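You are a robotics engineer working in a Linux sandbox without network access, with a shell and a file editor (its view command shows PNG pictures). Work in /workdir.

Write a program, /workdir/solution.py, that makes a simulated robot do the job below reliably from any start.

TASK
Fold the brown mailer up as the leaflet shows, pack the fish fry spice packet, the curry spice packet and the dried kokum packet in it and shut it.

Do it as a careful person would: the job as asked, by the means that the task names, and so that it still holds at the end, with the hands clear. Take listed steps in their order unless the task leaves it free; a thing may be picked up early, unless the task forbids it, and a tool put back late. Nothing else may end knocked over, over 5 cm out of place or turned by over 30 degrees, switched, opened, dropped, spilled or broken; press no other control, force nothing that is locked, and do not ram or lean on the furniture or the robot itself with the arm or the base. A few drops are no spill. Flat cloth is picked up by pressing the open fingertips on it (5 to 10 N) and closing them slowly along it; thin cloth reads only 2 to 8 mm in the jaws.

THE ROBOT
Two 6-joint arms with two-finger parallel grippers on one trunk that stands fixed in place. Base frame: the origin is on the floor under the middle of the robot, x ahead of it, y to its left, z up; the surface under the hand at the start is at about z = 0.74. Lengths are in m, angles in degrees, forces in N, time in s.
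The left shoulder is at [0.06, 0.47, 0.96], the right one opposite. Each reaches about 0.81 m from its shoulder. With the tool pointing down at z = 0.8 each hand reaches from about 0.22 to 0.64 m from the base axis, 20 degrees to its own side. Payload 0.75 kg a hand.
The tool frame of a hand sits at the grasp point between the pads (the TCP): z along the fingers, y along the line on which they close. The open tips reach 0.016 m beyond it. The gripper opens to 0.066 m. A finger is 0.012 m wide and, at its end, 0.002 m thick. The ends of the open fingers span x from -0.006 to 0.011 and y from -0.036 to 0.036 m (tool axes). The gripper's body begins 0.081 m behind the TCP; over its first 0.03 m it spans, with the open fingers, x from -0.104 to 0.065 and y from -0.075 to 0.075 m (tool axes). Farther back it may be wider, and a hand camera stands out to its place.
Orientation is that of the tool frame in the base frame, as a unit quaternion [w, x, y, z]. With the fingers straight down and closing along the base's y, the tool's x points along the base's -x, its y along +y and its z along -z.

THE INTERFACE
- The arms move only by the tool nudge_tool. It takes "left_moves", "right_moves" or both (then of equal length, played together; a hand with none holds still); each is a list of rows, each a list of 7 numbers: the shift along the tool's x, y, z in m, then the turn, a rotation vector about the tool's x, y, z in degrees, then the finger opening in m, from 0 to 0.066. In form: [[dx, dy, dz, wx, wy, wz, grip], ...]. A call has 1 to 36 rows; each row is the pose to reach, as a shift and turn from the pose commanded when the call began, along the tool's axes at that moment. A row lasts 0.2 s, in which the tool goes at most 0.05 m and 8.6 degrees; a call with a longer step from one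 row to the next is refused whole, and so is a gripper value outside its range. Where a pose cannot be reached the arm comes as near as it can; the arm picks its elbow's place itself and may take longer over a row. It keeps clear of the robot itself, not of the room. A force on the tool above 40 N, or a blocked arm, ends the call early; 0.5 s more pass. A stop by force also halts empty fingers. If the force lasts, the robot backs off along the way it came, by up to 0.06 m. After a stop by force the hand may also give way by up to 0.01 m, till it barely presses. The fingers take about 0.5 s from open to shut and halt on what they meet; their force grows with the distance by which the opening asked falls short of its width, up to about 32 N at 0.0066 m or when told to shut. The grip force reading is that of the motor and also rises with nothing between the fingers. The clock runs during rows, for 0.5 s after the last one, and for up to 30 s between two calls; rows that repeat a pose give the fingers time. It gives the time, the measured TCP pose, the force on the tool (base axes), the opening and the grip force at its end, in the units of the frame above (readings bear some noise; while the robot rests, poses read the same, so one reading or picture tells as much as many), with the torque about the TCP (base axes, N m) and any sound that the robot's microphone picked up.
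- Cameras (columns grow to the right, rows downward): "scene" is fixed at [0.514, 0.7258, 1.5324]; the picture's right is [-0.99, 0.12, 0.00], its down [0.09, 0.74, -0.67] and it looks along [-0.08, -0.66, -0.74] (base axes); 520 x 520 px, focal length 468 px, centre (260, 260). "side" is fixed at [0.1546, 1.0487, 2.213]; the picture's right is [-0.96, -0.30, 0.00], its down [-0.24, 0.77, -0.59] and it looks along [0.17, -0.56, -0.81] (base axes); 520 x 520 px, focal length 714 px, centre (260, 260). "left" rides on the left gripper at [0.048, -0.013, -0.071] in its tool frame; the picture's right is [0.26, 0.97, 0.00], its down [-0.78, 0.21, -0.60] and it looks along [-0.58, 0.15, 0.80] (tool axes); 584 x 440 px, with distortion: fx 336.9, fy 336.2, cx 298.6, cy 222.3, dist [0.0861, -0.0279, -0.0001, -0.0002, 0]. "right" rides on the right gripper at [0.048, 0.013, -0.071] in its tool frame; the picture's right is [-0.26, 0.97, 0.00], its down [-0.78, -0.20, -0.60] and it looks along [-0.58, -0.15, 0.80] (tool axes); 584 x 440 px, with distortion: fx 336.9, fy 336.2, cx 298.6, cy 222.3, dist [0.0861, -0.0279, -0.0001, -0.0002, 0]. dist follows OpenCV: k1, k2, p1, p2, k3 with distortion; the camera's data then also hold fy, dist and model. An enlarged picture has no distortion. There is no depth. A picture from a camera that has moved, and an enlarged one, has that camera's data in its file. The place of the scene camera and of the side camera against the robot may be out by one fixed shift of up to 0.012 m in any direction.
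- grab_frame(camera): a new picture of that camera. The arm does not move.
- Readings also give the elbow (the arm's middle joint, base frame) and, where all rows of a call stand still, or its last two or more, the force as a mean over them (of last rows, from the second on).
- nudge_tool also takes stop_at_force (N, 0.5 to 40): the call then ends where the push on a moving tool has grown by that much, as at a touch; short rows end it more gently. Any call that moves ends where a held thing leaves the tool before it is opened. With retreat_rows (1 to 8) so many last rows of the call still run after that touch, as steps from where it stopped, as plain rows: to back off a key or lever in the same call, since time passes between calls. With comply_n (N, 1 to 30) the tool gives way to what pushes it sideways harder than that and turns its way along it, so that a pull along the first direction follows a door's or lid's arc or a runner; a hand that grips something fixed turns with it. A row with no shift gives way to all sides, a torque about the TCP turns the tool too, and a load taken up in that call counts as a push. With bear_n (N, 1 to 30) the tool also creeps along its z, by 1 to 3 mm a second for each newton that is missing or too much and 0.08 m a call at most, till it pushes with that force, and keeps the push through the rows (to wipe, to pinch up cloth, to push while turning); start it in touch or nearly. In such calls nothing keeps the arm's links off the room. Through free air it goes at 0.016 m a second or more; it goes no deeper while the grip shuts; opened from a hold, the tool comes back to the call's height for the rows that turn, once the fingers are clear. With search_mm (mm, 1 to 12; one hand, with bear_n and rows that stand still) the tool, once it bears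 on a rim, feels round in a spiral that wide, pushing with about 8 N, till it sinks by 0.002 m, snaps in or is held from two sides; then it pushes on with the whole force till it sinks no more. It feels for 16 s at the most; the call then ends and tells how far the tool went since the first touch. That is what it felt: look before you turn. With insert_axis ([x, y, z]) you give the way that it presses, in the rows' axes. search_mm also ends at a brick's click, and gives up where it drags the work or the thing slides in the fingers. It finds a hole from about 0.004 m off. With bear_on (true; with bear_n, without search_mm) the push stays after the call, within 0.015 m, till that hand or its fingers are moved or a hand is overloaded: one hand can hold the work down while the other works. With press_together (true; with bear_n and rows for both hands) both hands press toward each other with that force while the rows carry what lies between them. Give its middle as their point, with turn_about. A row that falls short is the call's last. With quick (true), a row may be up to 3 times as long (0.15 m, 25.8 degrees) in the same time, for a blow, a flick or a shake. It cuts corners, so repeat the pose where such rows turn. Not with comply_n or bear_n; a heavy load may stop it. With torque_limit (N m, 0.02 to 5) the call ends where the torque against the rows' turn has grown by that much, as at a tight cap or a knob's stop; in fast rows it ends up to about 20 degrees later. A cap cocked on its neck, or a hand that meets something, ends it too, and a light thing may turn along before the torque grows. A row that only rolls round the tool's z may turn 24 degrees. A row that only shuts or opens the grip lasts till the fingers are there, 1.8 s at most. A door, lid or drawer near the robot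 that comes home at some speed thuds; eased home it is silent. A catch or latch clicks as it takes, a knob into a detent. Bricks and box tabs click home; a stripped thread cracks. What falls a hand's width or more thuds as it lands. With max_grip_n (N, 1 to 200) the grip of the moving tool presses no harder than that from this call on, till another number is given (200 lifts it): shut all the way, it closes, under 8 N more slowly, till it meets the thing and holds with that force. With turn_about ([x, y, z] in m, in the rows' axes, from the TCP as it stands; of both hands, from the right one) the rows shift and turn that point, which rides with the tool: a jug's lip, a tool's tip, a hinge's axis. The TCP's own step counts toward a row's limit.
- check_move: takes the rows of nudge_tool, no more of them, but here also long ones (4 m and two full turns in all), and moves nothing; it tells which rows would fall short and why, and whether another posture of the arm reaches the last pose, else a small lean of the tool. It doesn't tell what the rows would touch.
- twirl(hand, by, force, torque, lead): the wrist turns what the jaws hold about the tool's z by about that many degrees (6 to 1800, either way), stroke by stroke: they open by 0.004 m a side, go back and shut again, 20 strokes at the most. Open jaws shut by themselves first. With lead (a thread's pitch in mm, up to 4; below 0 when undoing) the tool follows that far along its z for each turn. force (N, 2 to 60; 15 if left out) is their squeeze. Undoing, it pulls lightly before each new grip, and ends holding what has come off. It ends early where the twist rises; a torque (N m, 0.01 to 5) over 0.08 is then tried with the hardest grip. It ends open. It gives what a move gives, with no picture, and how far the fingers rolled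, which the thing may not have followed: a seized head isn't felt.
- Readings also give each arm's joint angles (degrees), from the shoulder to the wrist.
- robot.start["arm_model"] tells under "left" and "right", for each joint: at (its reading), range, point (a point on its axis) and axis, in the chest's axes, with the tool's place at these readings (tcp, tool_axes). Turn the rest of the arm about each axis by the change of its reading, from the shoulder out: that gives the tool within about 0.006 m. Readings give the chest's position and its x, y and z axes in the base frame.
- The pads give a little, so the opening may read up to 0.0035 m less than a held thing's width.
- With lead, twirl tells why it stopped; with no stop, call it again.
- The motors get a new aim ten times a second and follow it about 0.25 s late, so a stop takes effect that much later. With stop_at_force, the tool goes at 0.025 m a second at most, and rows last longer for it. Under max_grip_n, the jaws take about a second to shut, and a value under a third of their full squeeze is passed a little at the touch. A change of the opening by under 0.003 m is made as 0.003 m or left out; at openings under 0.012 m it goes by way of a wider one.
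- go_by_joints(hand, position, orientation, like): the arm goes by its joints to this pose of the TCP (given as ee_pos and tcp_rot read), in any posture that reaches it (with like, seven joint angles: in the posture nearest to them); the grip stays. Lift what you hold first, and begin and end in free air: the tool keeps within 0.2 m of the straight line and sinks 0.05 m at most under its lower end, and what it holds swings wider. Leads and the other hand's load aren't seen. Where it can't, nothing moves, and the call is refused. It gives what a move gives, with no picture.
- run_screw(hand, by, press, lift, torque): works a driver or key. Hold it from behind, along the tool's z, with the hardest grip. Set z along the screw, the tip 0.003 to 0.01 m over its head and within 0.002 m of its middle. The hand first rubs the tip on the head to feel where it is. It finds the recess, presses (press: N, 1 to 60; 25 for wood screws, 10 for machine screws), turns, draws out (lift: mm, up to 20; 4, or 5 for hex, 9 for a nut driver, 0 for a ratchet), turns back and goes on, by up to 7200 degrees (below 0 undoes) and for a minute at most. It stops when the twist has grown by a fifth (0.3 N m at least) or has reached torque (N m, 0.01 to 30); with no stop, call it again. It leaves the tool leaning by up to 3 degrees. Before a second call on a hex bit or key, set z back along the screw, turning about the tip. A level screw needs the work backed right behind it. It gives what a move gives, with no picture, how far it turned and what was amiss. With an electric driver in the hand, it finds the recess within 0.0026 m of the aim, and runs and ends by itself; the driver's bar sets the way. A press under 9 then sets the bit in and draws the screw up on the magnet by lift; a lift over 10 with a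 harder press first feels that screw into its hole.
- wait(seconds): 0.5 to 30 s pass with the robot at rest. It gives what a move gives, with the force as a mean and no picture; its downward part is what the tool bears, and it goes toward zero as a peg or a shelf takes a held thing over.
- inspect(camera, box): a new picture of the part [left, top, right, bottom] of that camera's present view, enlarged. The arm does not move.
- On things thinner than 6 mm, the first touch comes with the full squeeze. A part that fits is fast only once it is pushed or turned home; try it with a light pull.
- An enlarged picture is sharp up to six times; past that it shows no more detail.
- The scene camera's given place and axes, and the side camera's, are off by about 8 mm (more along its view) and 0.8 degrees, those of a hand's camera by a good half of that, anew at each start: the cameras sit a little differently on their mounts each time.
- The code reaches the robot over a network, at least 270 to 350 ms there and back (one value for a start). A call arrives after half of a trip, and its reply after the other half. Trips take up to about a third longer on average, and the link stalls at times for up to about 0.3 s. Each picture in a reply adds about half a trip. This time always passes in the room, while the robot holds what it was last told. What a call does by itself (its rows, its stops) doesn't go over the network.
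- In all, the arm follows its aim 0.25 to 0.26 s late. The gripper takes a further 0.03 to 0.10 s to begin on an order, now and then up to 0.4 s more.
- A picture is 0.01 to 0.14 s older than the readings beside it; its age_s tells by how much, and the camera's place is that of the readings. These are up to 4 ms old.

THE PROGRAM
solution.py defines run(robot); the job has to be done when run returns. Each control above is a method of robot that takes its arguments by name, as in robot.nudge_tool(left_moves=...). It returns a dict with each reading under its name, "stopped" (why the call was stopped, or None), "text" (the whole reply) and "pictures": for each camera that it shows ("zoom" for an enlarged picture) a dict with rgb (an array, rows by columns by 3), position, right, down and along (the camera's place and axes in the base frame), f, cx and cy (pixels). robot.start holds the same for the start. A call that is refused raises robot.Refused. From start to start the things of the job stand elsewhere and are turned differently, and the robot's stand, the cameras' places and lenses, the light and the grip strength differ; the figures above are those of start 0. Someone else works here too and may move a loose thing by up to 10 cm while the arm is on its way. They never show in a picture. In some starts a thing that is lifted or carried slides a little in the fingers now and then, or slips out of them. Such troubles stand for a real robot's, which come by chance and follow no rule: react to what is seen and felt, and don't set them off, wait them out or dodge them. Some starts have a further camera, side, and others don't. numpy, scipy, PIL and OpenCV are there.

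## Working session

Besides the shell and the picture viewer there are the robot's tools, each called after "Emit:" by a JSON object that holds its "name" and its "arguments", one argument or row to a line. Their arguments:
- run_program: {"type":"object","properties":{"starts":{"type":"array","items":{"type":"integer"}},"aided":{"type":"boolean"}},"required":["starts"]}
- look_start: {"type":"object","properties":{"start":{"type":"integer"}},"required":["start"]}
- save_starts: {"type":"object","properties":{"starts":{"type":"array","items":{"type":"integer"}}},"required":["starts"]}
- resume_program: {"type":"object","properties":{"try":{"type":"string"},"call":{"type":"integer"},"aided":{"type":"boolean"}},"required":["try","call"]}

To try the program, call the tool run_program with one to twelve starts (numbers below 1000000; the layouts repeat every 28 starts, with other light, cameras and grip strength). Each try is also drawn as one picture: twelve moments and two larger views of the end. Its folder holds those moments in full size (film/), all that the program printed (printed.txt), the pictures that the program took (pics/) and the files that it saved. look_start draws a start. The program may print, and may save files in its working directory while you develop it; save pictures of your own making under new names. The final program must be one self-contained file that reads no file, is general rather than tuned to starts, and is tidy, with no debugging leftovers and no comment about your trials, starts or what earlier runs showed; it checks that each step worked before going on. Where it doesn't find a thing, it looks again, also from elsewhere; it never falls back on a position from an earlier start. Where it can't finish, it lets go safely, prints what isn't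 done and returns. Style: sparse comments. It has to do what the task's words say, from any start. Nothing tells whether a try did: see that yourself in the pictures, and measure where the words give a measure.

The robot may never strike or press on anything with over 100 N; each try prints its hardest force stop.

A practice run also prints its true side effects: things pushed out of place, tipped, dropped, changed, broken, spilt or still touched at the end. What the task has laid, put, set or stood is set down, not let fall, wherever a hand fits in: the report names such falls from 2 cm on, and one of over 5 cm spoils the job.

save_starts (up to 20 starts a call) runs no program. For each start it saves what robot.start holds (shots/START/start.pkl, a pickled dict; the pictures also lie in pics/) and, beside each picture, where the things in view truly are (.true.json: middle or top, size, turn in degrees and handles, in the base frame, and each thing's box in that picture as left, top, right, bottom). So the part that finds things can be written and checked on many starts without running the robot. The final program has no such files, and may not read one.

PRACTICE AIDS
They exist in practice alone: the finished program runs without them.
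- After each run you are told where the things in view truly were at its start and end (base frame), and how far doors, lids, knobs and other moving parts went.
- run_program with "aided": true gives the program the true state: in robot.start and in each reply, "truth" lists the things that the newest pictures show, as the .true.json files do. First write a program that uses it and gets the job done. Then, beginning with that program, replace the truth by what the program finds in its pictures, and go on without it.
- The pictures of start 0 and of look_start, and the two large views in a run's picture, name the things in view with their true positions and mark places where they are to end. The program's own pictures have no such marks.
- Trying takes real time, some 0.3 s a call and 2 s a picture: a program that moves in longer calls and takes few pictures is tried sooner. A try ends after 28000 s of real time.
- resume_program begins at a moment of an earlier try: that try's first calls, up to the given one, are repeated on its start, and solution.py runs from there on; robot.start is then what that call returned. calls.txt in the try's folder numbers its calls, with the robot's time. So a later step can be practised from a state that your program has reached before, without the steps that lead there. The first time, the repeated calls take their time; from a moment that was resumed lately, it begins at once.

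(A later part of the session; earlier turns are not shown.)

```bash
cd /workdir && sed -n 1,430p src/m_steps.py
```

```text
# ---------------------------------------------------------------- the job

class Job:
    """Points and leans are given in the mailer's frame for the left hand, and are mirrored for the right."""

    WORK = np.array([0.385, 0.235, -4])
    HOME = np.array([0.33, 0.11, 2])
    LID_VIEW = (-0.02, 0.005, 0.065), -60, 65, 0.31

    def __init__(self, robot):
        self.rig = Rig(robot)
        self.left, self.right = self.rig.left, self.rig.right
        self.scene = Scene(self.rig)
        self.spots, self.packed, self.folded = {}, [], set()
        self.doubts, self.source = {}, None

    def place(self, point, pose=None):
        x, y, yaw = self.scene.pose if pose is None else pose
        return np.array([x, y, TABLE]) + rot_z(yaw) @ point

    def local(self, point):
        return rot_z(-self.scene.pose[2]) @ (point - self.place((0, 0, 0)))

    def towards(self, arm, vector):
        return rot_z(self.scene.pose[2]) @ (np.array(vector, float) * [1, arm.side, 1])

    def at(self, arm, point, lean, grip=0.0, finger=0):
        """Pose with one fingertip, or the middle between both, at a point."""
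        mirror = np.diag([1, arm.side, 1])
        axes = rot_z(self.scene.pose[2]) @ mirror @ (tool(*lean) if np.ndim(lean) == 1 else lean) @ mirror
        return self.place(mirror @ point) - axes @ (TIP + [0, arm.side * finger * grip / 2, 0]), axes, grip

    def view(self, arm, point, heading, slant, distance):
        spot = self.place(np.array(point) * [1, arm.side, 1])
        return arm.viewing(spot, self.scene.pose[2] + arm.side * heading, slant, distance)

    def look(self, arm, *view, still=False, **guesses):
        """Look at the mailer from a view or from where the hand is, and failing that from farther away."""
        if view:
            arm.travel(self.view(arm, *view))
        if not still:
            self.scene.loosen()
        if self.scene.look(arm, **guesses):
            return
        for heading in (-60, -30, -85):
            arm.travel(self.view(arm, (0.03, 0.03, 0.04), heading, 40, 0.42))
            self.scene.loosen()
            if self.scene.look(arm, **{**guesses, 'shift': 0.2, 'turn': 60}):
                return
        raise Trouble('the mailer is not to be seen')

    def press(self, poses, force):
        """Bring hands down on what lies at their poses and keep them pressing: {arm: pose}."""
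        poses = {arm: (p + UP * lowest(axes), axes, grip) for arm, (p, axes, grip) in poses.items()}
        self.rig.go({arm: [(p + UP * 0.008, *rest)] for arm, (p, *rest) in poses.items()})
        self.rig.go({arm: [pose] for arm, pose in poses.items()}, push=-UP * force, step=0.004)
        for _ in range(3):
            gaps = {arm: max(-0.004, arm.aim[0][2] - arm.read()[0][2]) for arm in poses}
            if max(map(abs, gaps.values())) < 0.002:
                return
            self.rig.go({arm: [arm.shifted(-UP * gap)] for arm, gap in gaps.items()}, push=-UP * force)

    def hold(self, arm, point, lean, *view, force=18, **guesses):
        """Press on a point of the mailer with one hand, and see with the other that it is there."""
        for _ in range(3):
            p, axes, grip = self.at(arm, point, lean)
            far = np.linalg.norm(p - arm.aim[0]) > 0.045
            if arm.push.any():
                self.leave(arm, height=0.05 if far else 0.01)
            if far:
                arm.travel((p + UP * 0.09, axes, grip))
            self.press({arm: (p, axes, grip)}, force)
            self.look(self.right if arm is self.left else self.left, *view, **guesses)
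            note('hold off', ((arm.read()[0] - self.at(arm, point, lean)[0]) @ rot_z(self.scene.pose[2]) * 1e3).round())  #dev
            if np.linalg.norm((self.at(arm, point, lean)[0] - arm.read()[0])[:2]) < 0.013:
                return
        raise Trouble('the mailer cannot be held down')

    def park(self, arm):
        return np.array([0.3, 0.3 * arm.side + 0.08, 0.98]), tool(-45 * arm.side), OPEN

    def leave(self, *arms, height=0.1):
        self.rig.go({arm: [(arm.read()[0] + UP * z, *arm.aim[1:]) for z in (0, 0.004, height)] for arm in arms})

    def step_aside(self):
        if self.right.push.any():
            self.leave(self.right, height=0.002)
            self.right.go(self.right.shifted(self.towards(self.right, (0, 0.09, 0.06))))

    def slide(self, goal, left_pins):
        """Pin flat parts of the mailer with both hands and move it to goal (x, y, yaw)."""
        start = self.scene.pose
        steps = np.linspace(start, start + 1.1 * (goal - start), 5)
        paths = {}
        for arm, pins in ((self.left, left_pins), (self.right, ((0, -0.215), (0, -0.14), (0.088, -0.12), (0, -0.07)))):
            for pin in pins:
                path = [arm.pointing(self.place([*pin, 2 * HALF], step)) for step in steps]
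                if all(clear_of_stand(p, axes) and arm.solve(p, axes) is not None
                       and np.linalg.norm((p - arm.shoulder)[:2]) > 0.295 for p, axes, _ in path):
                    paths[arm] = path
                    break
            else:
                raise Trouble('the mailer is out of reach')
        self.step_aside()
        self.rig.travel({arm: (path[0][0] + UP * 0.09, *path[0][1:]) for arm, path in paths.items()})
        self.press({arm: path[0] for arm, path in paths.items()}, 9)
        moves = {arm: (arm.sent, []) for arm in paths}
        heights = {arm: arm.read()[0][2] - path[0][0][2] - lowest(path[0][1]) for arm, path in paths.items()}
        for i in range(5):
            for arm, path in paths.items():
                p, axes, grip = path[i]
                way = (path[max(i, 1)][0] - path[max(i, 1) - 1][0]) * [1, 1, 0]
                height = heights[arm] + lowest(axes)
                moves[arm][1].extend(arm.rows([(p + UP * height, axes, grip)], step=0.007,
                                              push=9 * (0.4 * way / (np.linalg.norm(way) + 0.002) - UP), dwell=0.2))
            count = max(len(rows) for _, rows in moves.values())
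            for _, rows in moves.values():
                rows.extend(rows[-1:] * (count - len(rows)))
        self.rig.play(moves, bear_n=7)
        self.leave(*paths)
        self.left.unsure = self.right.unsure = True
        self.scene.expect_pose(goal, 0.005 + 0.15 * np.linalg.norm((goal - start)[:2]), 2 + 0.15 * abs(goal - start)[2])

    def near(self, goal, slack=1):
        """Whether the mailer is near goal; away from the right arm it may be off by less."""
        off = (self.scene.pose - goal) / [0.012, 0.01, 4]
        return max(*np.abs(off), off @ [0.7, 1.3, 0]) < slack

    def bring(self, goal, slack=1, pins=((0, 0.225), (0.035, 0.215), (-0.012, 0.03), (0.005, 0.01))):
        """Slide the mailer, with its side flaps still flat, until it is near goal."""
        for _ in range(4):
            if self.near(goal, slack):
                return
            self.slide(goal, pins)
            self.look(self.left, (0.05, 0.04, 0.03), -55, 45, 0.32)
            slack = 1.2
        if not self.near(goal, 2):
            raise Trouble('the mailer does not slide into place')

    def pry(self, edge, length, angle):
        """Slide an open left fingertip along the table against a flat flap's edge and lift that by friction."""
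        arm, way = self.left, self.towards(self.left, (0, -1, 0))
        p, axes, _ = self.at(arm, (*edge, 0), (-90, 7, -90), OPEN, 1)
        goal = self.place((*edge, 0))

        def pose(ahead, height):
            return p + way * ahead + UP * height, axes, OPEN

        arm.travel(pose(-0.011, 0.07))
        arm.go(pose(-0.011, 0.02), pose(-0.009, 0.008), step=0.015)
        arm.go(pose(-0.007, 0), push=-UP * 4, step=0.003)
        floor = min(0.001, (arm.tip(1) - goal)[2])
        L = []; rec = lambda: L.append('%.1f/%.1f' % tuple((arm.tip(1) - goal) @ np.column_stack([way, UP]) * 1e3)); rec()  #dev
        arm.go(pose(0, floor), push=way * 8 - UP * 3.5, step=0.002, dwell=0.2)
        rec()  #dev
        ahead, start, rows = np.clip((arm.tip(1) - goal) @ way, 0, 0.004), arm.sent, []
        for a in np.radians(np.r_[0, 4, 9:angle:8, angle]):
            rows += arm.rows([pose(ahead + length * (1 - np.cos(a)), floor + length * np.sin(a))],
                             push=7 * (way * np.cos(a) - UP * np.sin(a)))
        self.rig.play({arm: (start, rows)})
        rec(); self.mark('pried ' + ' '.join(L))  #dev
        arm.go(arm.shifted(-way * 0.004 + UP * 0.002), arm.shifted(-way * 0.025 + UP * 0.02))

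    def lift_flap(self, creases, edge, length, angle, least, heading=-45):
        """Pry a flap on the left up until its creases stay bent by the least angle."""
        guesses = np.array([0, 2.5, 1.6]) * least / len(creases)
        for _ in range(4):
            self.pry(edge, length, angle)
            self.look(self.left, (*edge, 0), heading, 33, 0.23, **dict.fromkeys(creases, guesses))
            if sum(self.scene.angles[name] for name in creases) > least:
                return
            angle += 3
        raise Trouble('a flap stays flat on the table')

    def find(self):
        self.scene.expect_pose((0.35, 0.18, 0), 0.1, 30)
        self.right.jump(self.park(self.right))
        self.left.jump(self.view(self.left, (0.04, 0, 0), -35, 25, 0.42))
        self.look(self.left, shift=0.2, turn=60)
        self.look(self.left, (0.05, 0, 0), -80, 50, 0.3, still=True)
        self.look(self.left, (0.08, 0.03, 0), 0, 40, 0.26, still=True)
        self.left.travel(self.view(self.left, (0.05, 0, 0), -60, 45, 0.4))
        yaw = self.scene.pose[2]
        self.look(self.right, (0.03, 0.05, 0), yaw - 90, 55, 0.3, still=True)
        self.look(self.right, (0.03, 0.08, 0), yaw - 35, 45, 0.27, still=True)

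    def by_flap(self, name, point, skew, roll=-90, **angles):
        """Pose of the left hand that pinches a flap on the left, for these crease angles."""
        axes, shift = frames(angles)[name]
        return self.at(self.left, axes @ [*point, 0] + shift, axes @ tool(skew - 90, 90, roll))

    def by_wing(self, *stations):
        return [self.by_flap('lwing', (0.18, 0.12), -max(0, back + lid - 30) / 2, back=back, lid=lid, lwing=wing)
                for back, lid, wing in stations]

    def lead(self, there, dwell, back, rise=0.0, push=(0, 0, 0)):
        """Pinch a flap on the left at the first pose, lead it there slowly, pause, and let it go on the way back."""
        arm, (p, axes, _) = self.left, there[0]
        away = self.towards(arm, (0, 0.045, rise))
        arm.travel((p + away + UP * 0.04, axes, 0.036))
        arm.go((p + away, axes, 0.036), (p, axes, 0.036), step=0.015)
        arm.go((p, axes, 0.0), dwell=0.4)
        self.mark('pinched %.1f' % (arm.width() * 1e3))  #dev
        if 0.001 < arm.width() < 0.006:
            start, rows = arm.sent, arm.rows(there[1:], step=0.006)
            self.rig.play({arm: (start, rows + arm.rows(there[-1:], self.towards(arm, push), dwell=dwell))})
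            self.mark('farthest w %.1f' % (arm.width() * 1e3))  #dev
            arm.go(*back, step=0.02)
        arm.go(arm.shifted(grip=0.036))
        arm.go(arm.shifted(self.towards(arm, (0, 0.07, 0.03))))

    def raise_back(self):
        """Lift the back wall by the lid's left wing, far enough for the lid to clear what stands behind it."""
        self.bring(np.array([np.clip(self.scene.pose[0] - 0.02, 0.295, 0.34), 0.24, 0]), 1,
                   [(0.175, 0.12), (0.09, 0.12), (0, 0.14), (0.015, 0.02)])
        self.left.travel(self.view(self.left, (0.08, 0.05, 0), -50, 35, 0.32))
        if self.scene.angles['lwing'] < 18:
            self.hold(self.right, (0.09, 0.12, 0.003), (-58, 42, 0))
            self.lift_flap(['lwing'], (0.182, 0.1555), 0.0631, 54, 15)
        self.hold(self.right, (max(-0.01, 0.305 - self.scene.pose[0]), 0.05, 0.003), (-50, 42, 0))
        self.lead(self.by_wing((self.scene.angles['back'], 0, 45), (22, 7, 40), (45, 7, 30), (70, 3, 20), (100, -10, 10)), 2,
                  self.by_wing((70, -5, 15), (50, -3, 20)), 0.012)
        self.leave(self.right)
        self.scene.expect(8, lid=-3, lwing=10)
        self.look(self.left, (0.06, 0.03, 0.04), -60, 50, 0.32, back=(0, 25, 45))

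    def set_back(self):
        """Bend the back wall well past upright, so that it stays up."""
        self.bring(self.WORK + [0.012, 0, -2])
        self.hold(self.right, (-0.028, 0.06, 0.003), (-62, 45, 0))
        back, lid = self.scene.angles['back'], self.scene.angles['lid']
        stations = [(75, -5, 15), (92, -12, 10), (112, -30, 5), (132, -48, 0), (158, -68, -10), (168, -74, -12)]
        self.lead(self.by_wing((back, lid, 22 if back < 55 else 5), *(s for s in stations if s[0] > back + 25)),
                  6, self.by_wing((135, -58, -10), (110, -48, -10), (84, -35, -5)), push=(2, 0, -5))
        self.leave(self.right, height=0.04)
        self.scene.expect(10, lwing=0, rwing=-5, lbe=-15, rbe=-15)
        self.look(self.left, (0.04, 0.03, 0.05), -60, 55, 0.32, back=(42, 65, 80), lid=(-3, -20, -30))

    def back_wall(self):
        self.doubts = dict(back=(0, 25, 45, 65, 80), lid=(0, 0, -3, -20, -30))
        for attempt in range(7):
            if self.folded or self.scene.angles['back'] > (72 if attempt < 4 else 66):
                return
            if self.scene.angles['back'] < 22:
                self.raise_back()
            else:
                self.set_back()
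        raise Trouble('the back wall does not stay up')

    def pushing(self, arm, angles, name, edge, depth, lean, grip, finger, aside=0):
        """Pose in which a finger's flank bears on a panel's free edge, or its tip on the panel's outer face."""
        axes, shift = frames(angles)[name]
        heading, tilt = lean
        flank = tool(heading, tilt + (5 if finger > 0 else -20))[:, 2]
        way = flank if flank @ axes[:, 2] < 0 else axes @ rot_z(heading)[:, 0]
        tip = axes @ [*edge, -HALF] + shift + depth * way - 0.003 * (finger < 0) * tool(heading, tilt + 90)[:, 2]
        return self.at(arm, tip, rot(np.radians(aside) * rot_z(heading)[:, 0]) @ tool(heading, tilt, -90), grip, finger)

    def lift_front(self):
        """Lift the front wall by its left ear, far enough for a finger to get under it."""
        def by_ear(*stations):
            return [self.by_flap('lfe', (-0.092, 0.123), 0.6 * front, front=front, lfe=ear) for front, ear in stations]

        self.hold(self.right, (0.018, 0.068, 0.003), (-76, 46, 0), (-0.06, 0.1, 0), -60, 40, 0.26)
        if self.scene.angles['lfe'] < 20:
            self.lift_flap(['lfe'], (-0.085, 0.148), 0.048, 66, 15, -85)
        self.lead(by_ear((self.scene.angles['front'], 50), (25, 50), (50, 45), (68, 35)), 1, by_ear((45, 30), (32, 28)), 0.012)
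        self.scene.expect(8, lfe=25)
        self.look(self.left, (-0.06, 0.03, 0.02), -85, 45, 0.26, front=(0, 22))

    def sweep_front(self):
        """Push the front wall well past upright, so that it stays up."""
        arm = self.left
        self.hold(self.right, (0.024, 0.089, 0.003), (-76, 45, 0))
        angles = np.r_[self.scene.angles['front']:140:12, 146]
        path = [self.pushing(arm, {'front': a}, 'front', (-0.125, -0.026), np.interp(a, (4, 15, 50, 100, 146), (0, 0.013, 0.013, 0.026, 0.018)),
                             (0, np.interp(a, (50, 135), (6, 28))), np.interp(a, (70, 120), (OPEN, 0.03)), 1) for a in angles]
        path = [(p, axes @ rot_z(180), grip) for p, axes, grip in path]
        clear = self.towards(arm, (-0.008, 0, 0))
        arm.travel((path[0][0] + clear + UP * 0.06, *path[0][1:]))
        arm.go((path[0][0] + clear, *path[0][1:]), step=0.02)
        self.right.go(self.right.aim, push=self.towards(arm, (-4, 0, -18)))
        arm.go(*path, step=0.003, dwell=5)
        self.mark('front held')  #dev
        self.right.go(self.right.aim, push=-UP * 18)
        back = path[max(0, np.searchsorted(angles, 66) - 1):][::-1]
        arm.go(*back, (back[-1][0] + clear + UP * 0.07, *back[-1][1:]), step=0.02)
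        self.scene.expect(15, lfe=5, rfe=-5)
        self.look(arm, (-0.02, 0.03, 0.04), -100, 45, 0.3, front=(15, 40, 60, 80))

    def front_wall(self):
        self.doubts = dict(front=(0, 20, 50, 78))
        sweeps = 0
        for _ in range(7):
            if self.folded:
                break
            self.bring(self.WORK, 2)
            if self.scene.angles['front'] > (70 if sweeps < 2 else 58):
                break
            if self.scene.angles['front'] < 11:
                self.lift_front()
            else:
                self.sweep_front()
                sweeps += 1
        else:
            raise Trouble('the front wall does not stay up')
        self.step_aside()
        zoom(self)  #dev

    def hold_front(self):
        """Keep the front wall upright and the mailer down with the right hand."""
        arm, lean = self.right, (-90, 45, 0)
        self.look(self.left, (0, 0.07, 0.03), -80, 50, 0.27)
        p, axes, grip = self.at(arm, on(self.scene.angles, 'front', -0.107, 0.065), lean, 0.05)
        arm.travel((p - 0.05 * axes[:, 2], axes, grip))
        arm.go((p, axes, grip))
        pose = self.at(arm, (-0.0515, 0.065, 0.056), lean)
        arm.go(pose, step=0.004, dwell=0.6)
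        self.mark('front pinched %.1f' % (arm.width() * 1e3))  #dev
        if not 0.001 < arm.width() < 0.006:
            raise Trouble('the front wall is not in the grip')
        arm.go(pose, push=-UP * 10)
        self.scene.expect(3, front=88)
        self.scene.expect_pose()
        self.look(self.left)

    def fold_in(self, arm, crease, axes, finger, radii, start):
        """Push a side flap round its crease with one finger and pinch it flat; tell whether both layers were felt."""
        def pose(inside, outside, grip, finger):
            return self.at(arm, crease + axes @ [inside, outside, 0], axes @ tool(-90, 50, 0), grip, finger)

        def station(angle, radius, gap):
            c, s = np.cos(np.radians(angle)), np.sin(np.radians(angle))
            inside = radius * s - 0.004 * c
            return pose(finger * inside, radius * c + 0.004 * s, max(0, inside + gap), finger)

        angles = (start, -10, 20, 45, 70, 90, 110, 135)
        path = [station(a, np.interp(a, (45, 110), radii), 0.014) for a in angles[:-1]]
        path.append(station(angles[-1], radii[1] - 0.005, 0.008))
        out = self.towards(arm, (0, 0.05, 0.02))
        arm.travel((path[0][0] + out, *path[0][1:]))
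        first, rows = arm.sent, []
        for a, stop in zip(angles, path):
            way = self.towards(arm, axes @ rot_z(-finger * a) @ [finger, 0, 0])
            rows += arm.rows([stop], way * np.interp(a, (-10, 45, 90, 135), (0, 1.7, 1.7, 0)), step=0.012)
        self.rig.play({arm: (first, rows)})
        arm.go(pose(finger * 0.0015, -0.016, 0.0, 0), step=0.006, dwell=1)
        self.mark('flap pinched %.1f' % (arm.width() * 1e3))  #dev
        double = 0.0028 < arm.width() < 0.008
        arm.go(*path[:4:-1], (path[5][0] + out, *path[5][1:]), step=0.012)
        self.mark('flap free')  #dev
        return double

    def fold_ears(self, arm, *view):
        for end, name in ((-1, arm.name[0] + 'fe'), (1, arm.name[0] + 'be')):
            self.doubts = {name: (-10, 40, 90)}
            for _ in range(3):
                if name in self.folded:
                    break
                felt = self.fold_in(arm, np.array([end * 0.0515, 0.1, 0.014]), np.eye(3), -end, (0.03, 0.03), -65)
                self.look(arm, *view, **({name: (94,)} if felt else self.doubts))
                if felt or self.scene.angles[name] > 86:
                    self.folded.add(name)
            if name not in self.folded:
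                raise Trouble(f'an ear on the {arm.name} does not fold in')

    def left_ears(self):
        self.fold_ears(self.left, (0, 0.09, 0.03), -80, 40, 0.25)

    def rolling(self, arm, *stations):
        """Poses that lead an inner wall through stations (outer wall, knee, tilt, opening, depth)."""
        return [self.pushing(arm, {'lout': out, 'ltop': knee / 4, 'lin': knee * 3 / 4}, 'lin', (-0.018, 0.2555), depth,
                             (-90, tilt), grip, -1, 6) for out, knee, tilt, grip, depth in stations]

    def under(self, arm, y, z):
        return self.at(arm, (-0.018, y, z), tool(-90, 42, -90))

    def astride(self, arm, y, z, grip=0.0, finger=0):
        return self.at(arm, (-0.018, y, z), rot_y(-6) @ tool(-90, 0, -90), grip, finger)

    def roll_over(self, arm, *lead_in):
        """Roll a side wall over its ears, ending with the fingers astride it.

        The finger bears near the knee at first and slides out from there, so that both of the knee's creases bend.
        """
        outer, top, inner = (self.scene.angles[arm.name[0] + name] for name in ('out', 'top', 'in'))
        if outer > 35 and top + inner > 55:
            path = [self.at(arm, on({'lout': out}, 'lout', -0.018, 0.166, -0.005),
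                            rot_y(-6) @ tool(-90, min(45, 90 - out), -90), OPEN, 1) for out in (38, 50, 70, 88)]
            path.insert(0, (path[0][0] + self.towards(arm, (0, 0.05, 0.05)), *path[0][1:]))
        else:
            path = [*lead_in, *self.rolling(arm, (45, 28, 42, 0, 0.045), (60, 35, 42, 0, 0.045), (75, 45, 35, 0, 0.045),
                                            (88, 50, 25, 0.02, 0.05), (90, 65, 15, 0.05, 0.05), (90, 82, 5, OPEN, 0.036),
                                            (90, 100, 0, OPEN, 0.026))]
        arm.travel(path[0])
        arm.go(*path[1:], *self.rolling(arm, (90, 120, 0, 0.056, 0.024), (90, 140, 0, 0.044, 0.024), (90, 160, 0, 0.028, 0.024)),
               step=0.012)
        self.mark('rolled')  #dev

    def fork(self, arm, upper, lower, height):
        """Pose with one fingertip on a side wall's top and the other against its inner wall."""
        across = np.array([0.042, upper - lower, 0.022])
        width = np.linalg.norm(across)
        y = across / width
        z = rot(y * np.radians(25)) @ np.cross(y, [0, -1, 0])
        z /= np.linalg.norm(z)
        return self.at(arm, (0.034, upper, height), np.column_stack([np.cross(y, z), y, z]), width, 1)

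    def drag_home(self, arm):
        """Pinch a rolled wall low down, then push its inner wall outward and drag it down with one fingertip."""
        arm.go(self.astride(arm, 0.1, 0.03, 0.04), self.astride(arm, 0.1, 0.013, 0.04), step=0.008)
        arm.go(self.astride(arm, 0.1, 0.014), dwell=0.6)
        self.m(arm, 'pinched')  #dev
        if not 0.006 < arm.width() < 0.013:
            raise Trouble(f'the {arm.name} side wall is not rolled over')
        offset = np.clip((arm.read()[0] - arm.aim[0]) @ self.towards(arm, (0, 1, 0)), -0.003, 0.003)
        arm.go(self.astride(arm, 0.0955 + offset, 0.02, 0.02, -1), step=0.003)
        arm.go(self.astride(arm, 0.099 + offset, 0.02, 0.02, -1), push=self.towards(arm, (0, 3, 0)), step=0.001)
        self.m(arm, 'pushed')  #dev
        arm.go(self.astride(arm, 0.099 + offset, 0.012, 0.02, -1), push=self.towards(arm, (0, 3, -4)), step=0.001)
        self.m(arm, 'dragged')  #dev
        arm.go(self.astride(arm, 0.09 + offset, 0.014, 0.02, -1), self.astride(arm, 0.09, 0.03, 0.02, -1),
               self.astride(arm, 0.09, 0.06, 0.05, -1), step=0.012)
        return offset

    def press_home(self, arm, upper, offset):
        """Press a rolled wall's top down while the other finger holds its inner wall closed."""
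        def push(outward, down):
```

```bash
cd /workdir && sed -n 430,900p src/m_steps.py
```

```text
        def push(outward, down):
            return self.towards(arm, (0, outward, -down))

        hover = self.fork(arm, upper + offset, 0.091 + offset, 0.089)
        arm.go(hover, push=push(3.5, 0), step=0.012)
        self.m(arm, 'hover')  #dev
        arm.go(self.fork(arm, upper + offset, 0.091 + offset, 0.081), push=push(4, 4), step=0.002)
        self.m(arm, 'landed')  #dev
        for lower in (0.0925 + offset, 0.0955 + offset):
            arm.go(self.fork(arm, 0.1 + offset, lower, 0.08), push=push(4, 5), step=0.001, turn=2)
            self.m(arm, 'closed')  #dev
            arm.go(self.fork(arm, 0.1 + offset, lower, 0.075), push=push(7, 24), step=0.0008, dwell=0.4)
            self.m(arm, 'pressed')  #dev
            if self.rig.clicks or arm.tip(1)[2] < TABLE + 0.07:
                break
        arm.go(hover, step=0.004)
        arm.go(self.astride(arm, 0.09, 0.06, 0.05, -1), step=0.012)

    def m(self, arm, t):  #dev
        R = rot_z(-self.scene.pose[2]); o = self.place([0, 0, 0])  #dev
        self.mark('%s up %s low %s F %s click %d' % (t, (R @ (arm.tip(1) - o) * 1e3).round(1), (R @ (arm.tip(-1) - o) * 1e3).round(1), arm.force().round(), self.rig.clicks))  #dev

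    def latch(self, arm):
        """Work a rolled wall's tab into its slot, until it clicks."""
        self.rig.clicks = 0
        for upper in (0.103, 0.105, 0.101, 0.104, 0.102, 0.106, 0.1):
            self.press_home(arm, upper, self.drag_home(arm))
            if self.rig.clicks:
                angles = {'out': 89.7, 'top': 90, 'in': 89.5, 'fe': 89.5, 'be': 89.5}
                self.scene.lock(front=89.7, back=90, **{arm.name[0] + name: angle for name, angle in angles.items()})
                return
        raise Trouble(f'the {arm.name} side wall does not latch')

    def side_states(self, arm):
        """How a side flap may stand when the work on it has broken off."""
        names = [arm.name[0] + name for name in ('out', 'top', 'in')]
        states = np.array([(0, 0, 0), (0, 6, 10), (28, 8, 6), (48, 30, 20), (48, 25, 72), (50, 46, 62), (90, 75, 105)])
        unlike = np.abs(states - [self.scene.angles[name] for name in names]).sum(1)
        return dict(zip(names, states[np.argsort(-unlike)].T))

    def left_side(self):
        arm, self.doubts = self.left, self.side_states(self.left)
        self.look(arm, (0, 0.16, 0.02), -60, 40, 0.28, **self.doubts)
        if sum(self.scene.angles[name] for name in self.doubts) < 8:
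            self.lift_flap(['ltop', 'lin'], (-0.026, 0.2555), 0.0757, 41, 8)
        self.roll_over(arm, *(self.under(arm, *point) for point in (
            (0.275, 0.07), (0.27, 0.02), (0.262, 0.005), (0.247, 0.005), (0.235, 0.012), (0.222, 0.04))))

    def left_latch(self):
        self.latch(self.left)
        self.left.go(self.left.shifted(UP * 0.04), self.left.shifted(self.towards(self.left, (0, 0.04, 0.06))))
        self.right.go(self.right.shifted(grip=0.03))
        self.right.go(self.right.shifted(-0.09 * self.right.aim[1][:, 2]))

    def take_wall(self):
        """Take the mailer by its finished left wall."""
        arm = self.left
        self.look(arm, (0, 0, 0.03), -70, 35, 0.3)
        arm.travel(self.astride(arm, 0.1, 0.11, 0.036))
        arm.go(self.astride(arm, 0.1, 0.04, 0.036), step=0.015)
        arm.go(self.astride(arm, 0.1, 0.04), dwell=0.4)
        self.mark('wall held %.1f' % (arm.width() * 1e3))  #dev
        if not 0.005 < arm.width() < 0.013:
            raise Trouble('the left wall is not in the grip')
        self.held = arm.read()[0] - arm.aim[0]
        self.carry(self.scene.pose)

    def carry(self, goal, tip=0):
        """Move the mailer by its left wall to goal, and stand it there or tip it on its left edge."""
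        arm, start, edge = self.left, self.scene.pose, np.array([0, 0.1045, 0])
        turn = rot([-np.radians(tip), 0, 0])
        point = edge + turn @ ([-0.018, 0.1, 0.04] - edge) + UP * self.held[2]
        path = []
        for pose in np.linspace(start, goal, 4)[1:]:
            self.scene.expect_pose(pose)
            path.append(self.at(arm, point, turn @ rot_y(-6) @ tool(-90, 0, -90)))
        if tip or np.any(goal != start):
            arm.go(*[(p + UP * 0.002, *rest) for p, *rest in path], step=0.015, turn=3, dwell=0.2)
        if not tip:
            arm.go(path[-1], push=-UP * 8, step=0.002)
        self.mark('carried')  #dev

    def put_home(self):
        """Bring the mailer, by its left wall, to where both hands reach it well."""
        if not self.near(self.HOME, 2):
            self.right.travel(self.park(self.right))
            if not self.left.push.any():
                self.take_wall()
            self.carry(self.HOME)
            self.left.go(self.left.shifted(grip=0.036))
            self.leave(self.left, height=0.07)
            self.look(self.left, (0, -0.04, 0.04), -80, 40, 0.3)

    def raise_right(self):
        """Tip the mailer so that a finger gets under its right flap, and bend that up."""
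        arm = self.right
        self.look(arm, (0, 0.13, 0.02), -80, 55, 0.27)
        self.carry(self.scene.pose, 12)
        arm.travel(self.under(arm, 0.28, 0.08))
        arm.go(*(self.under(arm, *point) for point in ((0.265, 0.024), (0.232, 0.022), (0.228, 0.046))), step=0.012)
        self.mark('under')  #dev
        self.carry(self.scene.pose)
        path = self.rolling(arm, (30, 14, 42, 0, 0.03), (45, 25, 42, 0, 0.03), (60, 45, 42, 0, 0.03))
        arm.go(*path, step=0.012, dwell=0.6)
        self.mark('raised')  #dev
        arm.go(*path[1::-1], self.under(arm, 0.27, 0.08), step=0.02)
        self.scene.expect(8, rtop=2, rin=15)
        self.look(arm, (0, 0.14, 0.04), -40, 50, 0.28, rout=(0, 30))
        if self.scene.angles['rout'] > 10:
            self.folded.add('rout')

    def right_ears(self):
        if 'rout' not in self.folded:
            self.take_wall()
            self.carry(np.array([0.375, 0.24, -4]))
            self.look(self.right, (0, 0.09, 0.03), -70, 55, 0.25)
            self.fold_ears(self.right, (0, 0.09, 0.03), -70, 55, 0.25)

    def right_flap(self):
        self.doubts = self.side_states(self.right)
        for _ in range(3):
            if 'rout' not in self.folded:
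                self.raise_right()
        if 'rout' not in self.folded:
            raise Trouble('the right flap stays flat on the table')

    def hold_wall(self, arm, *view, **guesses):
        """Hook a finger over a finished side wall and press on it."""
        ahead = -0.027 if self.scene.angles[arm.name[0] + 'wing'] > 50 else -0.012
        self.hold(arm, (ahead, 0.085, 0.073), (-75, 55, 0), *view, force=12, **guesses)

    def right_side(self):
        self.doubts = self.side_states(self.right)
        self.put_home()
        self.hold_wall(self.left, (0, 0.1, 0.04), -40, 45, 0.28, **self.doubts)
        now = self.scene.angles
        (p, axes, grip), = self.rolling(self.right, (min(now['rout'], 35), min(now['rtop'] + now['rin'], 20), 42, 0, 0.03))
        self.roll_over(self.right, *((p + self.towards(self.right, (0, y, z)), axes, grip) for y, z in ((0.07, 0.07), (0.015, 0), (0, 0))))

    def right_latch(self):
        self.latch(self.right)
        self.left.go(self.left.aim, push=-UP * 17, dwell=0.6)
        self.mark('firm')  #dev
        self.leave(self.left, self.right, height=0.07)
        zoom(self)  #dev

    def glance(self, point, *view):
        """Look at a part of the table with the right hand and remember the packets there."""
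        self.right.travel(self.right.viewing(np.array(point), *view))
        self.scene.snap(self.right)
        fits = {name: self.scene.packet(name, TABLE + 0.012) for name in PACKETS if name not in self.packed}
        self.spots.update({name: spot for name, (spot, share) in fits.items()
                           if share > (0.7 if name in self.spots else 0.45)})
        note('glance', *['%s %.2f %s' % (k[:4], s, '' if x is None else terr(k, x)) for k, (x, s) in fits.items()])  #dev
        return fits

    def handling(self, spot):
        """Heading, tilt and pose for taking a packet, and the pose for laying it in; None where the hand cannot get at it.

        The fingers do not fit down to the mailer's floor, so a low packet is held near one end and set on the other.
        """
        arm, floor = self.right, 2 * HALF + PACKET[2] * len(self.packed)
        x, y, _ = self.local(spot[:3])
        if -0.13 < x < 0.2 and y > -0.17:
            return None
        options = []
        for heading, end, lean, extra in product((spot[3], spot[3] + 180), (1, -1), range(14, 32, 3), (0, 0.008, 0.016, 0.022)):
            height = max(0.038, floor + 0.0065) + extra
            pitch = np.degrees(np.arcsin((height - floor - 0.0065) / 0.078))
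            tilt, along = lean - end * pitch, end * (0.028 if pitch > 1 else 0.01)
            tips = (spot[:3] + rot_z(heading) @ [along, 0, -0.001], self.place((0, along, height)))
            take, lay = ((tip - axes @ TIP, axes, 0.0)
                         for tip, axes in zip(tips, (tool(heading, tilt), tool(self.scene.pose[2] + 90, lean))))
            joints = [arm.solve(p + UP * z, axes) for (p, axes, _), rise in ((take, 0.05), (lay, 0.1)) for z in (0, rise)]
            if all(q is not None and q[2] > 28 for q in joints) and tilt < 42 and take[0][0] - 0.11 * take[1][0, 2] > 0.255:
                cost = abs(tilt) + lean + 3000 * extra + 0.1 * abs(joints[0][5] - joints[2][5]) + 6 * max(0, 24 - joints[1][4])
                options.append((cost, heading, tilt, take, lay))
        return min(options, key=lambda option: option[0])[1:] if options else None

    def locate(self, name):
        """Find a packet, and measure it from close by with the hand turned as for taking it."""
        for overview in ((0.47, -0.24), (0.36, -0.2), (0.5, -0.4), (0.56, -0.1), (0.33, -0.42), (0.4, 0.05)):
            if name not in self.spots:
                self.glance((*overview, TABLE), 30, 27, 0.42)
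            for slant, least in ((27, 0.68), (12, 0.68), (40, 0.68), (27, 0.55)):
                if name not in self.spots:
                    break
                guess = self.spots[name]
                heading, tilt = (self.handling(guess) or (30, 20))[:2]
                spot, share = self.glance(guess[:3], heading, min(tilt + slant, 70), 0.23)[name]
                if share > least and np.linalg.norm(spot[:2] - guess[:2]) < 0.03:
                    del self.spots[name]
                    return spot
            self.spots.pop(name, None)
        raise Trouble(f'the {name} packet is not to be seen')

    def pull(self, spot):
        """Drag a packet with a fingertip to the nearest place where it can be taken."""
        arm, ways = self.right, [rot_z(heading)[:, 0] for heading in range(0, 360, 30)]
        for length in (0.012, 0.025, 0.04, 0.06, 0.1):
            good = [way for way in ways if self.handling(spot + np.r_[way * length, 0])]
            if good:
                break
        else:
            raise Trouble('a packet is out of reach')
        way = max(good, key=lambda way: way @ sum(good))
        pose = arm.pointing(spot[:3] + UP * PACKET[2] / 2)
        arm.travel((pose[0] + UP * 0.06, *pose[1:]))
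        self.press({arm: pose}, 5)
        arm.go(arm.shifted(way * (length + 0.018)), push=2.5 * way - 5 * UP, step=0.008)
        self.leave(arm)

    def take(self, pose):
        """Grasp a packet and lift it; tell whether it is held."""
        arm, (p, axes, _) = self.right, pose
        arm.travel((p - axes[:, 2] * 0.05, axes, OPEN))
        arm.go((p - axes[:, 2] * 0.018, axes, OPEN), step=0.015, dwell=0.2)
        arm.settle()
        arm.go((p, axes, OPEN), step=0.005)
        self.mark('down %s' % ((arm.read()[0] - pose[0]) @ axes * 1e3).round(1))  #dev
        if arm.read()[0][2] < p[2] + 0.005:
            arm.grip(0, 18)
        self.mark('gripped %.1f' % (arm.width() * 1e3))  #dev
        if not self.holding():
            arm.grip(OPEN)
        arm.go(arm.shifted(UP * 0.02), arm.shifted(UP * 0.065), step=0.02)
        return self.holding()

    def holding(self):
        return 0.048 < self.right.width() < 0.061

    def lay(self, pose):
        """Carry the held packet in from the right, past the lid, and set it down in the mailer."""
        arm, (p, axes, _) = self.right, pose
        above = p + UP * (TABLE + 0.13 - (p + axes @ TIP)[2])
        beside = above + self.towards(arm, (-0.01, 0.22, 0))
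        arm.go(*arm.route((beside, axes, 0.0)), (above, axes, 0.0), step=0.045, turn=8.4)
        if self.holding():
            arm.go((p + UP * 0.03, axes, 0.0), step=0.02)
            arm.settle()
            arm.go((p, axes, 0.0), step=0.006)
            self.mark('laid %s w %.1f' % (((arm.read()[0] - pose[0]) * 1e3).round(1), arm.width() * 1e3))  #dev
        arm.grip(0.061)
        arm.go((above, axes, 0.061), step=0.02)

    def inside(self, name):
        """Look into the mailer and tell whether the packet lies there."""
        self.look(self.right, (0, 0, 0.03), -80, 35, 0.27)
        spot, share = self.scene.packet(name, TABLE + 0.011 + PACKET[2] * len(self.packed))
        note('inside', name, share, '' if spot is None else terr(name, spot), tpack(name))  #dev
        return share > 0.3 and np.all(np.abs(self.local(spot[:3])) < [0.04, 0.07, 0.065])

    def pack(self):
        arm = self.right
        self.doubts, self.spots = {}, {}
        self.rig.travel({self.left: self.view(self.left, (0, 0.1, 0.03), -80, 50, 0.36),
                         arm: self.view(arm, (0, 0, 0.03), -80, 35, 0.27)})
        self.look(arm)
        self.put_home()
        waiting, postponed = [name for name in PACKETS if name not in self.packed], set()
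        for _ in range(10):
            name = waiting[0]
            arm.travel(self.view(arm, (0, 0.2, 0.03), -60, 30, 0.3))
            spot = self.locate(name)
            plan = self.handling(spot)
            if plan is None:
                if name in postponed or len(waiting) == 1:
                    self.pull(spot)
                else:
                    postponed.add(name)
                    waiting.append(waiting.pop(0))
                continue
            self.source = plan[2]
            if self.take(plan[2]):
                self.lay(plan[3])
            self.source = None
            if self.inside(name):
                self.packed.append(waiting.pop(0))
            if not waiting:
                zoom(self)  #dev
                return
        raise Trouble(f'the {waiting[0]} packet is not in the mailer')

    def fold_tuck(self):
        """Bend the tuck flap in, and leave the lid upright."""
        def by_tuck(*stations):
            return [self.by_flap('tuck', (0.264, 0.066), 0, 90, back=89, lid=lid, tuck=tuck) for lid, tuck in stations]

        self.doubts = dict(lid=(-30, 3, 25, 50, 90), tuck=(0, 70, 70, 65, 88))
        winged = max(self.scene.angles['lwing'], self.scene.angles['rwing']) > 50
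        if self.scene.angles['lid'] > 15:
            self.look(self.left, *self.LID_VIEW, trust=10, **self.doubts)
        elif not winged:
            self.put_home()
        for _ in range(4):
            lid, tuck = self.scene.angles['lid'], self.scene.angles['tuck']
            if tuck > 55 and (-8 < lid < 15 or lid > 60):
                return
            if not self.right.push.any():
                self.hold_wall(self.right, (0.08, 0.03, 0.13), -45, 65, 0.3)
                lid, tuck = self.scene.angles['lid'], self.scene.angles['tuck']
            if winged:
                self.lead(by_tuck((lid, tuck), (lid / 2, 75), (-2, 80)), 2, by_tuck((3, 70)))
                self.folded -= {'lwing', 'rwing'}
            else:
                self.lead(by_tuck((lid, tuck), (lid + 10, max(tuck, 30)), (-8, max(tuck, 60)), (4, 95), (16, 130)), 3,
                          by_tuck((8, 100), (3, 75)))
                self.scene.expect(8, lwing=-5, rwing=-5)
            self.look(self.left, (0.04, 0.03, 0.12), -55, 70, 0.3, lid=(lid, 3, 3, 3), tuck=(tuck, 45, 90, 72))
        raise Trouble('the tuck flap does not stay bent')

    def fold_wing(self, arm, other):
        """Fold a lid wing in; the other hand bears on the front wall's middle, or the mailer would turn about it."""
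        def stand_by():
            if other.push.any():
                self.leave(other, height=0.04)
            other.travel(self.at(other, (-0.065, 0.17, 0.15), lean))

        name, lean = arm.name[0] + 'wing', (-38, 38, 0)
        if name in self.folded:
            return
        self.doubts = {name: (0, 30, 70)}
        for _ in range(3):
            stand_by()
            self.hold(other, (-0.042, 0, 0.067), lean, (0.04, 0.05, 0.11), -55, 70, 0.28, force=11)
            now = self.scene.angles
            lid = max(now['lid'] + 4, 3)
            crease = on({**now, 'lid': lid}, 'lid', 0.172, 0.0924)
            if self.fold_in(arm, crease, rot_y(90 - now['back'] - lid), -1, (0.052, 0.036), -45):
                self.folded.add(name)
                self.scene.expect(2, **{name: 94, 'lid': lid - 4})
                return stand_by()
            self.scene.expect(8, lid=lid)
            self.take_stock()
        raise Trouble(f'the {arm.name} wing does not fold in')

    def left_wing(self):
        self.fold_wing(self.left, self.right)

    def right_wing(self):
        self.fold_wing(self.right, self.left)
        self.right.travel(self.park(self.right))
        zoom(self)  #dev

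    def ridge(self, lid, tuck, on_lid, on_tuck, gap=0.0):
        """Pose of the left hand with one fingertip on the lid's outer face and the other on the tuck flap's."""
        angles = {'back': 89, 'lid': lid, 'tuck': tuck}
        a, b = (on(angles, name, 0.224 + x, 0.02, -0.003 - gap) for name, x in (('lid', -on_lid), ('tuck', on_tuck)))
        lean = rot_y(-np.degrees(np.arctan2(a[2] - b[2], a[0] - b[0]))) @ tool(-90, np.interp(lid, (0, 40), (35, 8)), 0)
        return self.at(self.left, a, lean, min(OPEN, np.linalg.norm(a - b)), 1)

    def on_lid(self, lid, turn):
        return self.at(self.left, on({'back': 89, 'lid': lid}, 'lid', 0.188, 0.02, -0.004), rot_y(turn) @ tool(-90, 8, 0), OPEN, 1)

    def lower_lid(self):
        """Bring the lid down with the tuck flap held well in, so that it passes behind the front wall."""
        arm, lid, tuck = self.left, self.scene.angles['lid'], self.scene.angles['tuck']
        p, axes, grip = self.ridge(lid, tuck, 0.02, 0.035, 0.007)
        arm.travel((p - 0.06 * axes[:, 2] + UP * 0.03, axes, grip))
        arm.go((p - 0.03 * axes[:, 2], axes, grip), (p, axes, grip), step=0.015)
        self.mark('astride')  #dev
        arm.go(*(self.ridge(*station) for station in ((15, tuck, 0.025, 0.036), (28, 95, 0.032, 0.038), (38, 116, 0.036, 0.038))),
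               step=0.008, turn=5)
        self.mark('tuck in')  #dev
        for station in ((50, 116, 0.036, 0.038), (66, 111, 0.036, 0.035)):
            arm.go(self.ridge(*station), push=-UP * 2.5, step=0.005)
            self.mark((station, (arm.read()[0] - arm.aim[0]).round(3)))  #dev

    def shut(self):
        arm, self.doubts = self.left, dict(lid=(3, 25, 50, 75, 90), tuck=(70, 70, 65, 95, 88))
        self.look(arm, (0.02, 0.05, 0.11), -65, 65, 0.28)
        if self.scene.angles['lid'] < 60:
            self.lower_lid()
        else:
            p, axes, grip = self.on_lid(73, -12)
            arm.travel((p + UP * 0.05, axes, grip))
        for station in ((73, -12), (82, 0), (91, 8)):
            arm.go(self.on_lid(*station), push=-UP * 3, step=0.006, turn=4)
            self.mark((station, (arm.read()[0] - arm.aim[0]).round(3)))  #dev
        arm.go(arm.aim, push=-UP * 10, dwell=2)
        self.mark('pressed %d' % self.rig.clicks)  #dev
        self.leave(arm)
        self.mark('left')  #dev
        self.scene.expect(5, lwing=92, rwing=92)
        self.look(arm, *self.LID_VIEW, trust=15, lid=(25, 50, 75, 90), tuck=(72, 60, 95, 90))
        zoom(self)  #dev
        if self.scene.angles['back'] + self.scene.angles['lid'] < 175:
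            raise Trouble('the lid does not stay shut')

    def withdraw(self):
        """Put back a packet that is still held, let go of the mailer and take both hands away."""
        if self.source and self.holding():
            p, axes, _ = self.source
            self.leave(self.right, height=max(0.005, TABLE + 0.15 - self.right.read()[0][2]))
            self.right.go(*self.right.route((p + UP * 0.06, axes, 0.0)), (p, axes, 0.0), step=0.02)
            self.right.grip(OPEN)
        self.source = None
        for arm in sorted((self.left, self.right), key=lambda arm: arm.push.any()):
            p, axes = arm.read()
            grip = min(OPEN, arm.width() + 0.02 * (arm.width() > 0.001))
            arm.go((p, axes, grip), dwell=0.4)
            if p[2] < TABLE + 0.2:
                back = p - 0.04 * axes[:, 2] + UP * 0.01
                arm.go((p + UP * 0.003, axes, grip), (back, axes, grip), (back + UP * 0.06, axes, grip), step=0.02)
        for arm in (self.left, self.right):
            arm.travel(self.park(arm))

    def take_stock(self):
        self.withdraw()
        self.look(self.left, (0.04, 0.03, 0.05), -60, 50, 0.34, **self.doubts)

    def carry_out(self, steps, tries=4):
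        """Go through steps; after trouble, let go, see how things stand and go through them again."""
        for tried in range(tries):
            try:
                if tried:
                    self.take_stock()
                for step in steps:
                    step(self)
                return
            except Trouble:
                if tried == tries - 1:
                    raise

    TASKS = {
        'find the mailer': (find,),
        'fold up the front, back and left walls': (back_wall, front_wall, hold_front, left_ears, left_side, left_latch),
        'fold up the right wall': (right_ears, right_flap, right_side, right_latch),
        'pack the packets': (pack,),
        'shut the lid': (fold_tuck, left_wing, right_wing, shut),
    }
```

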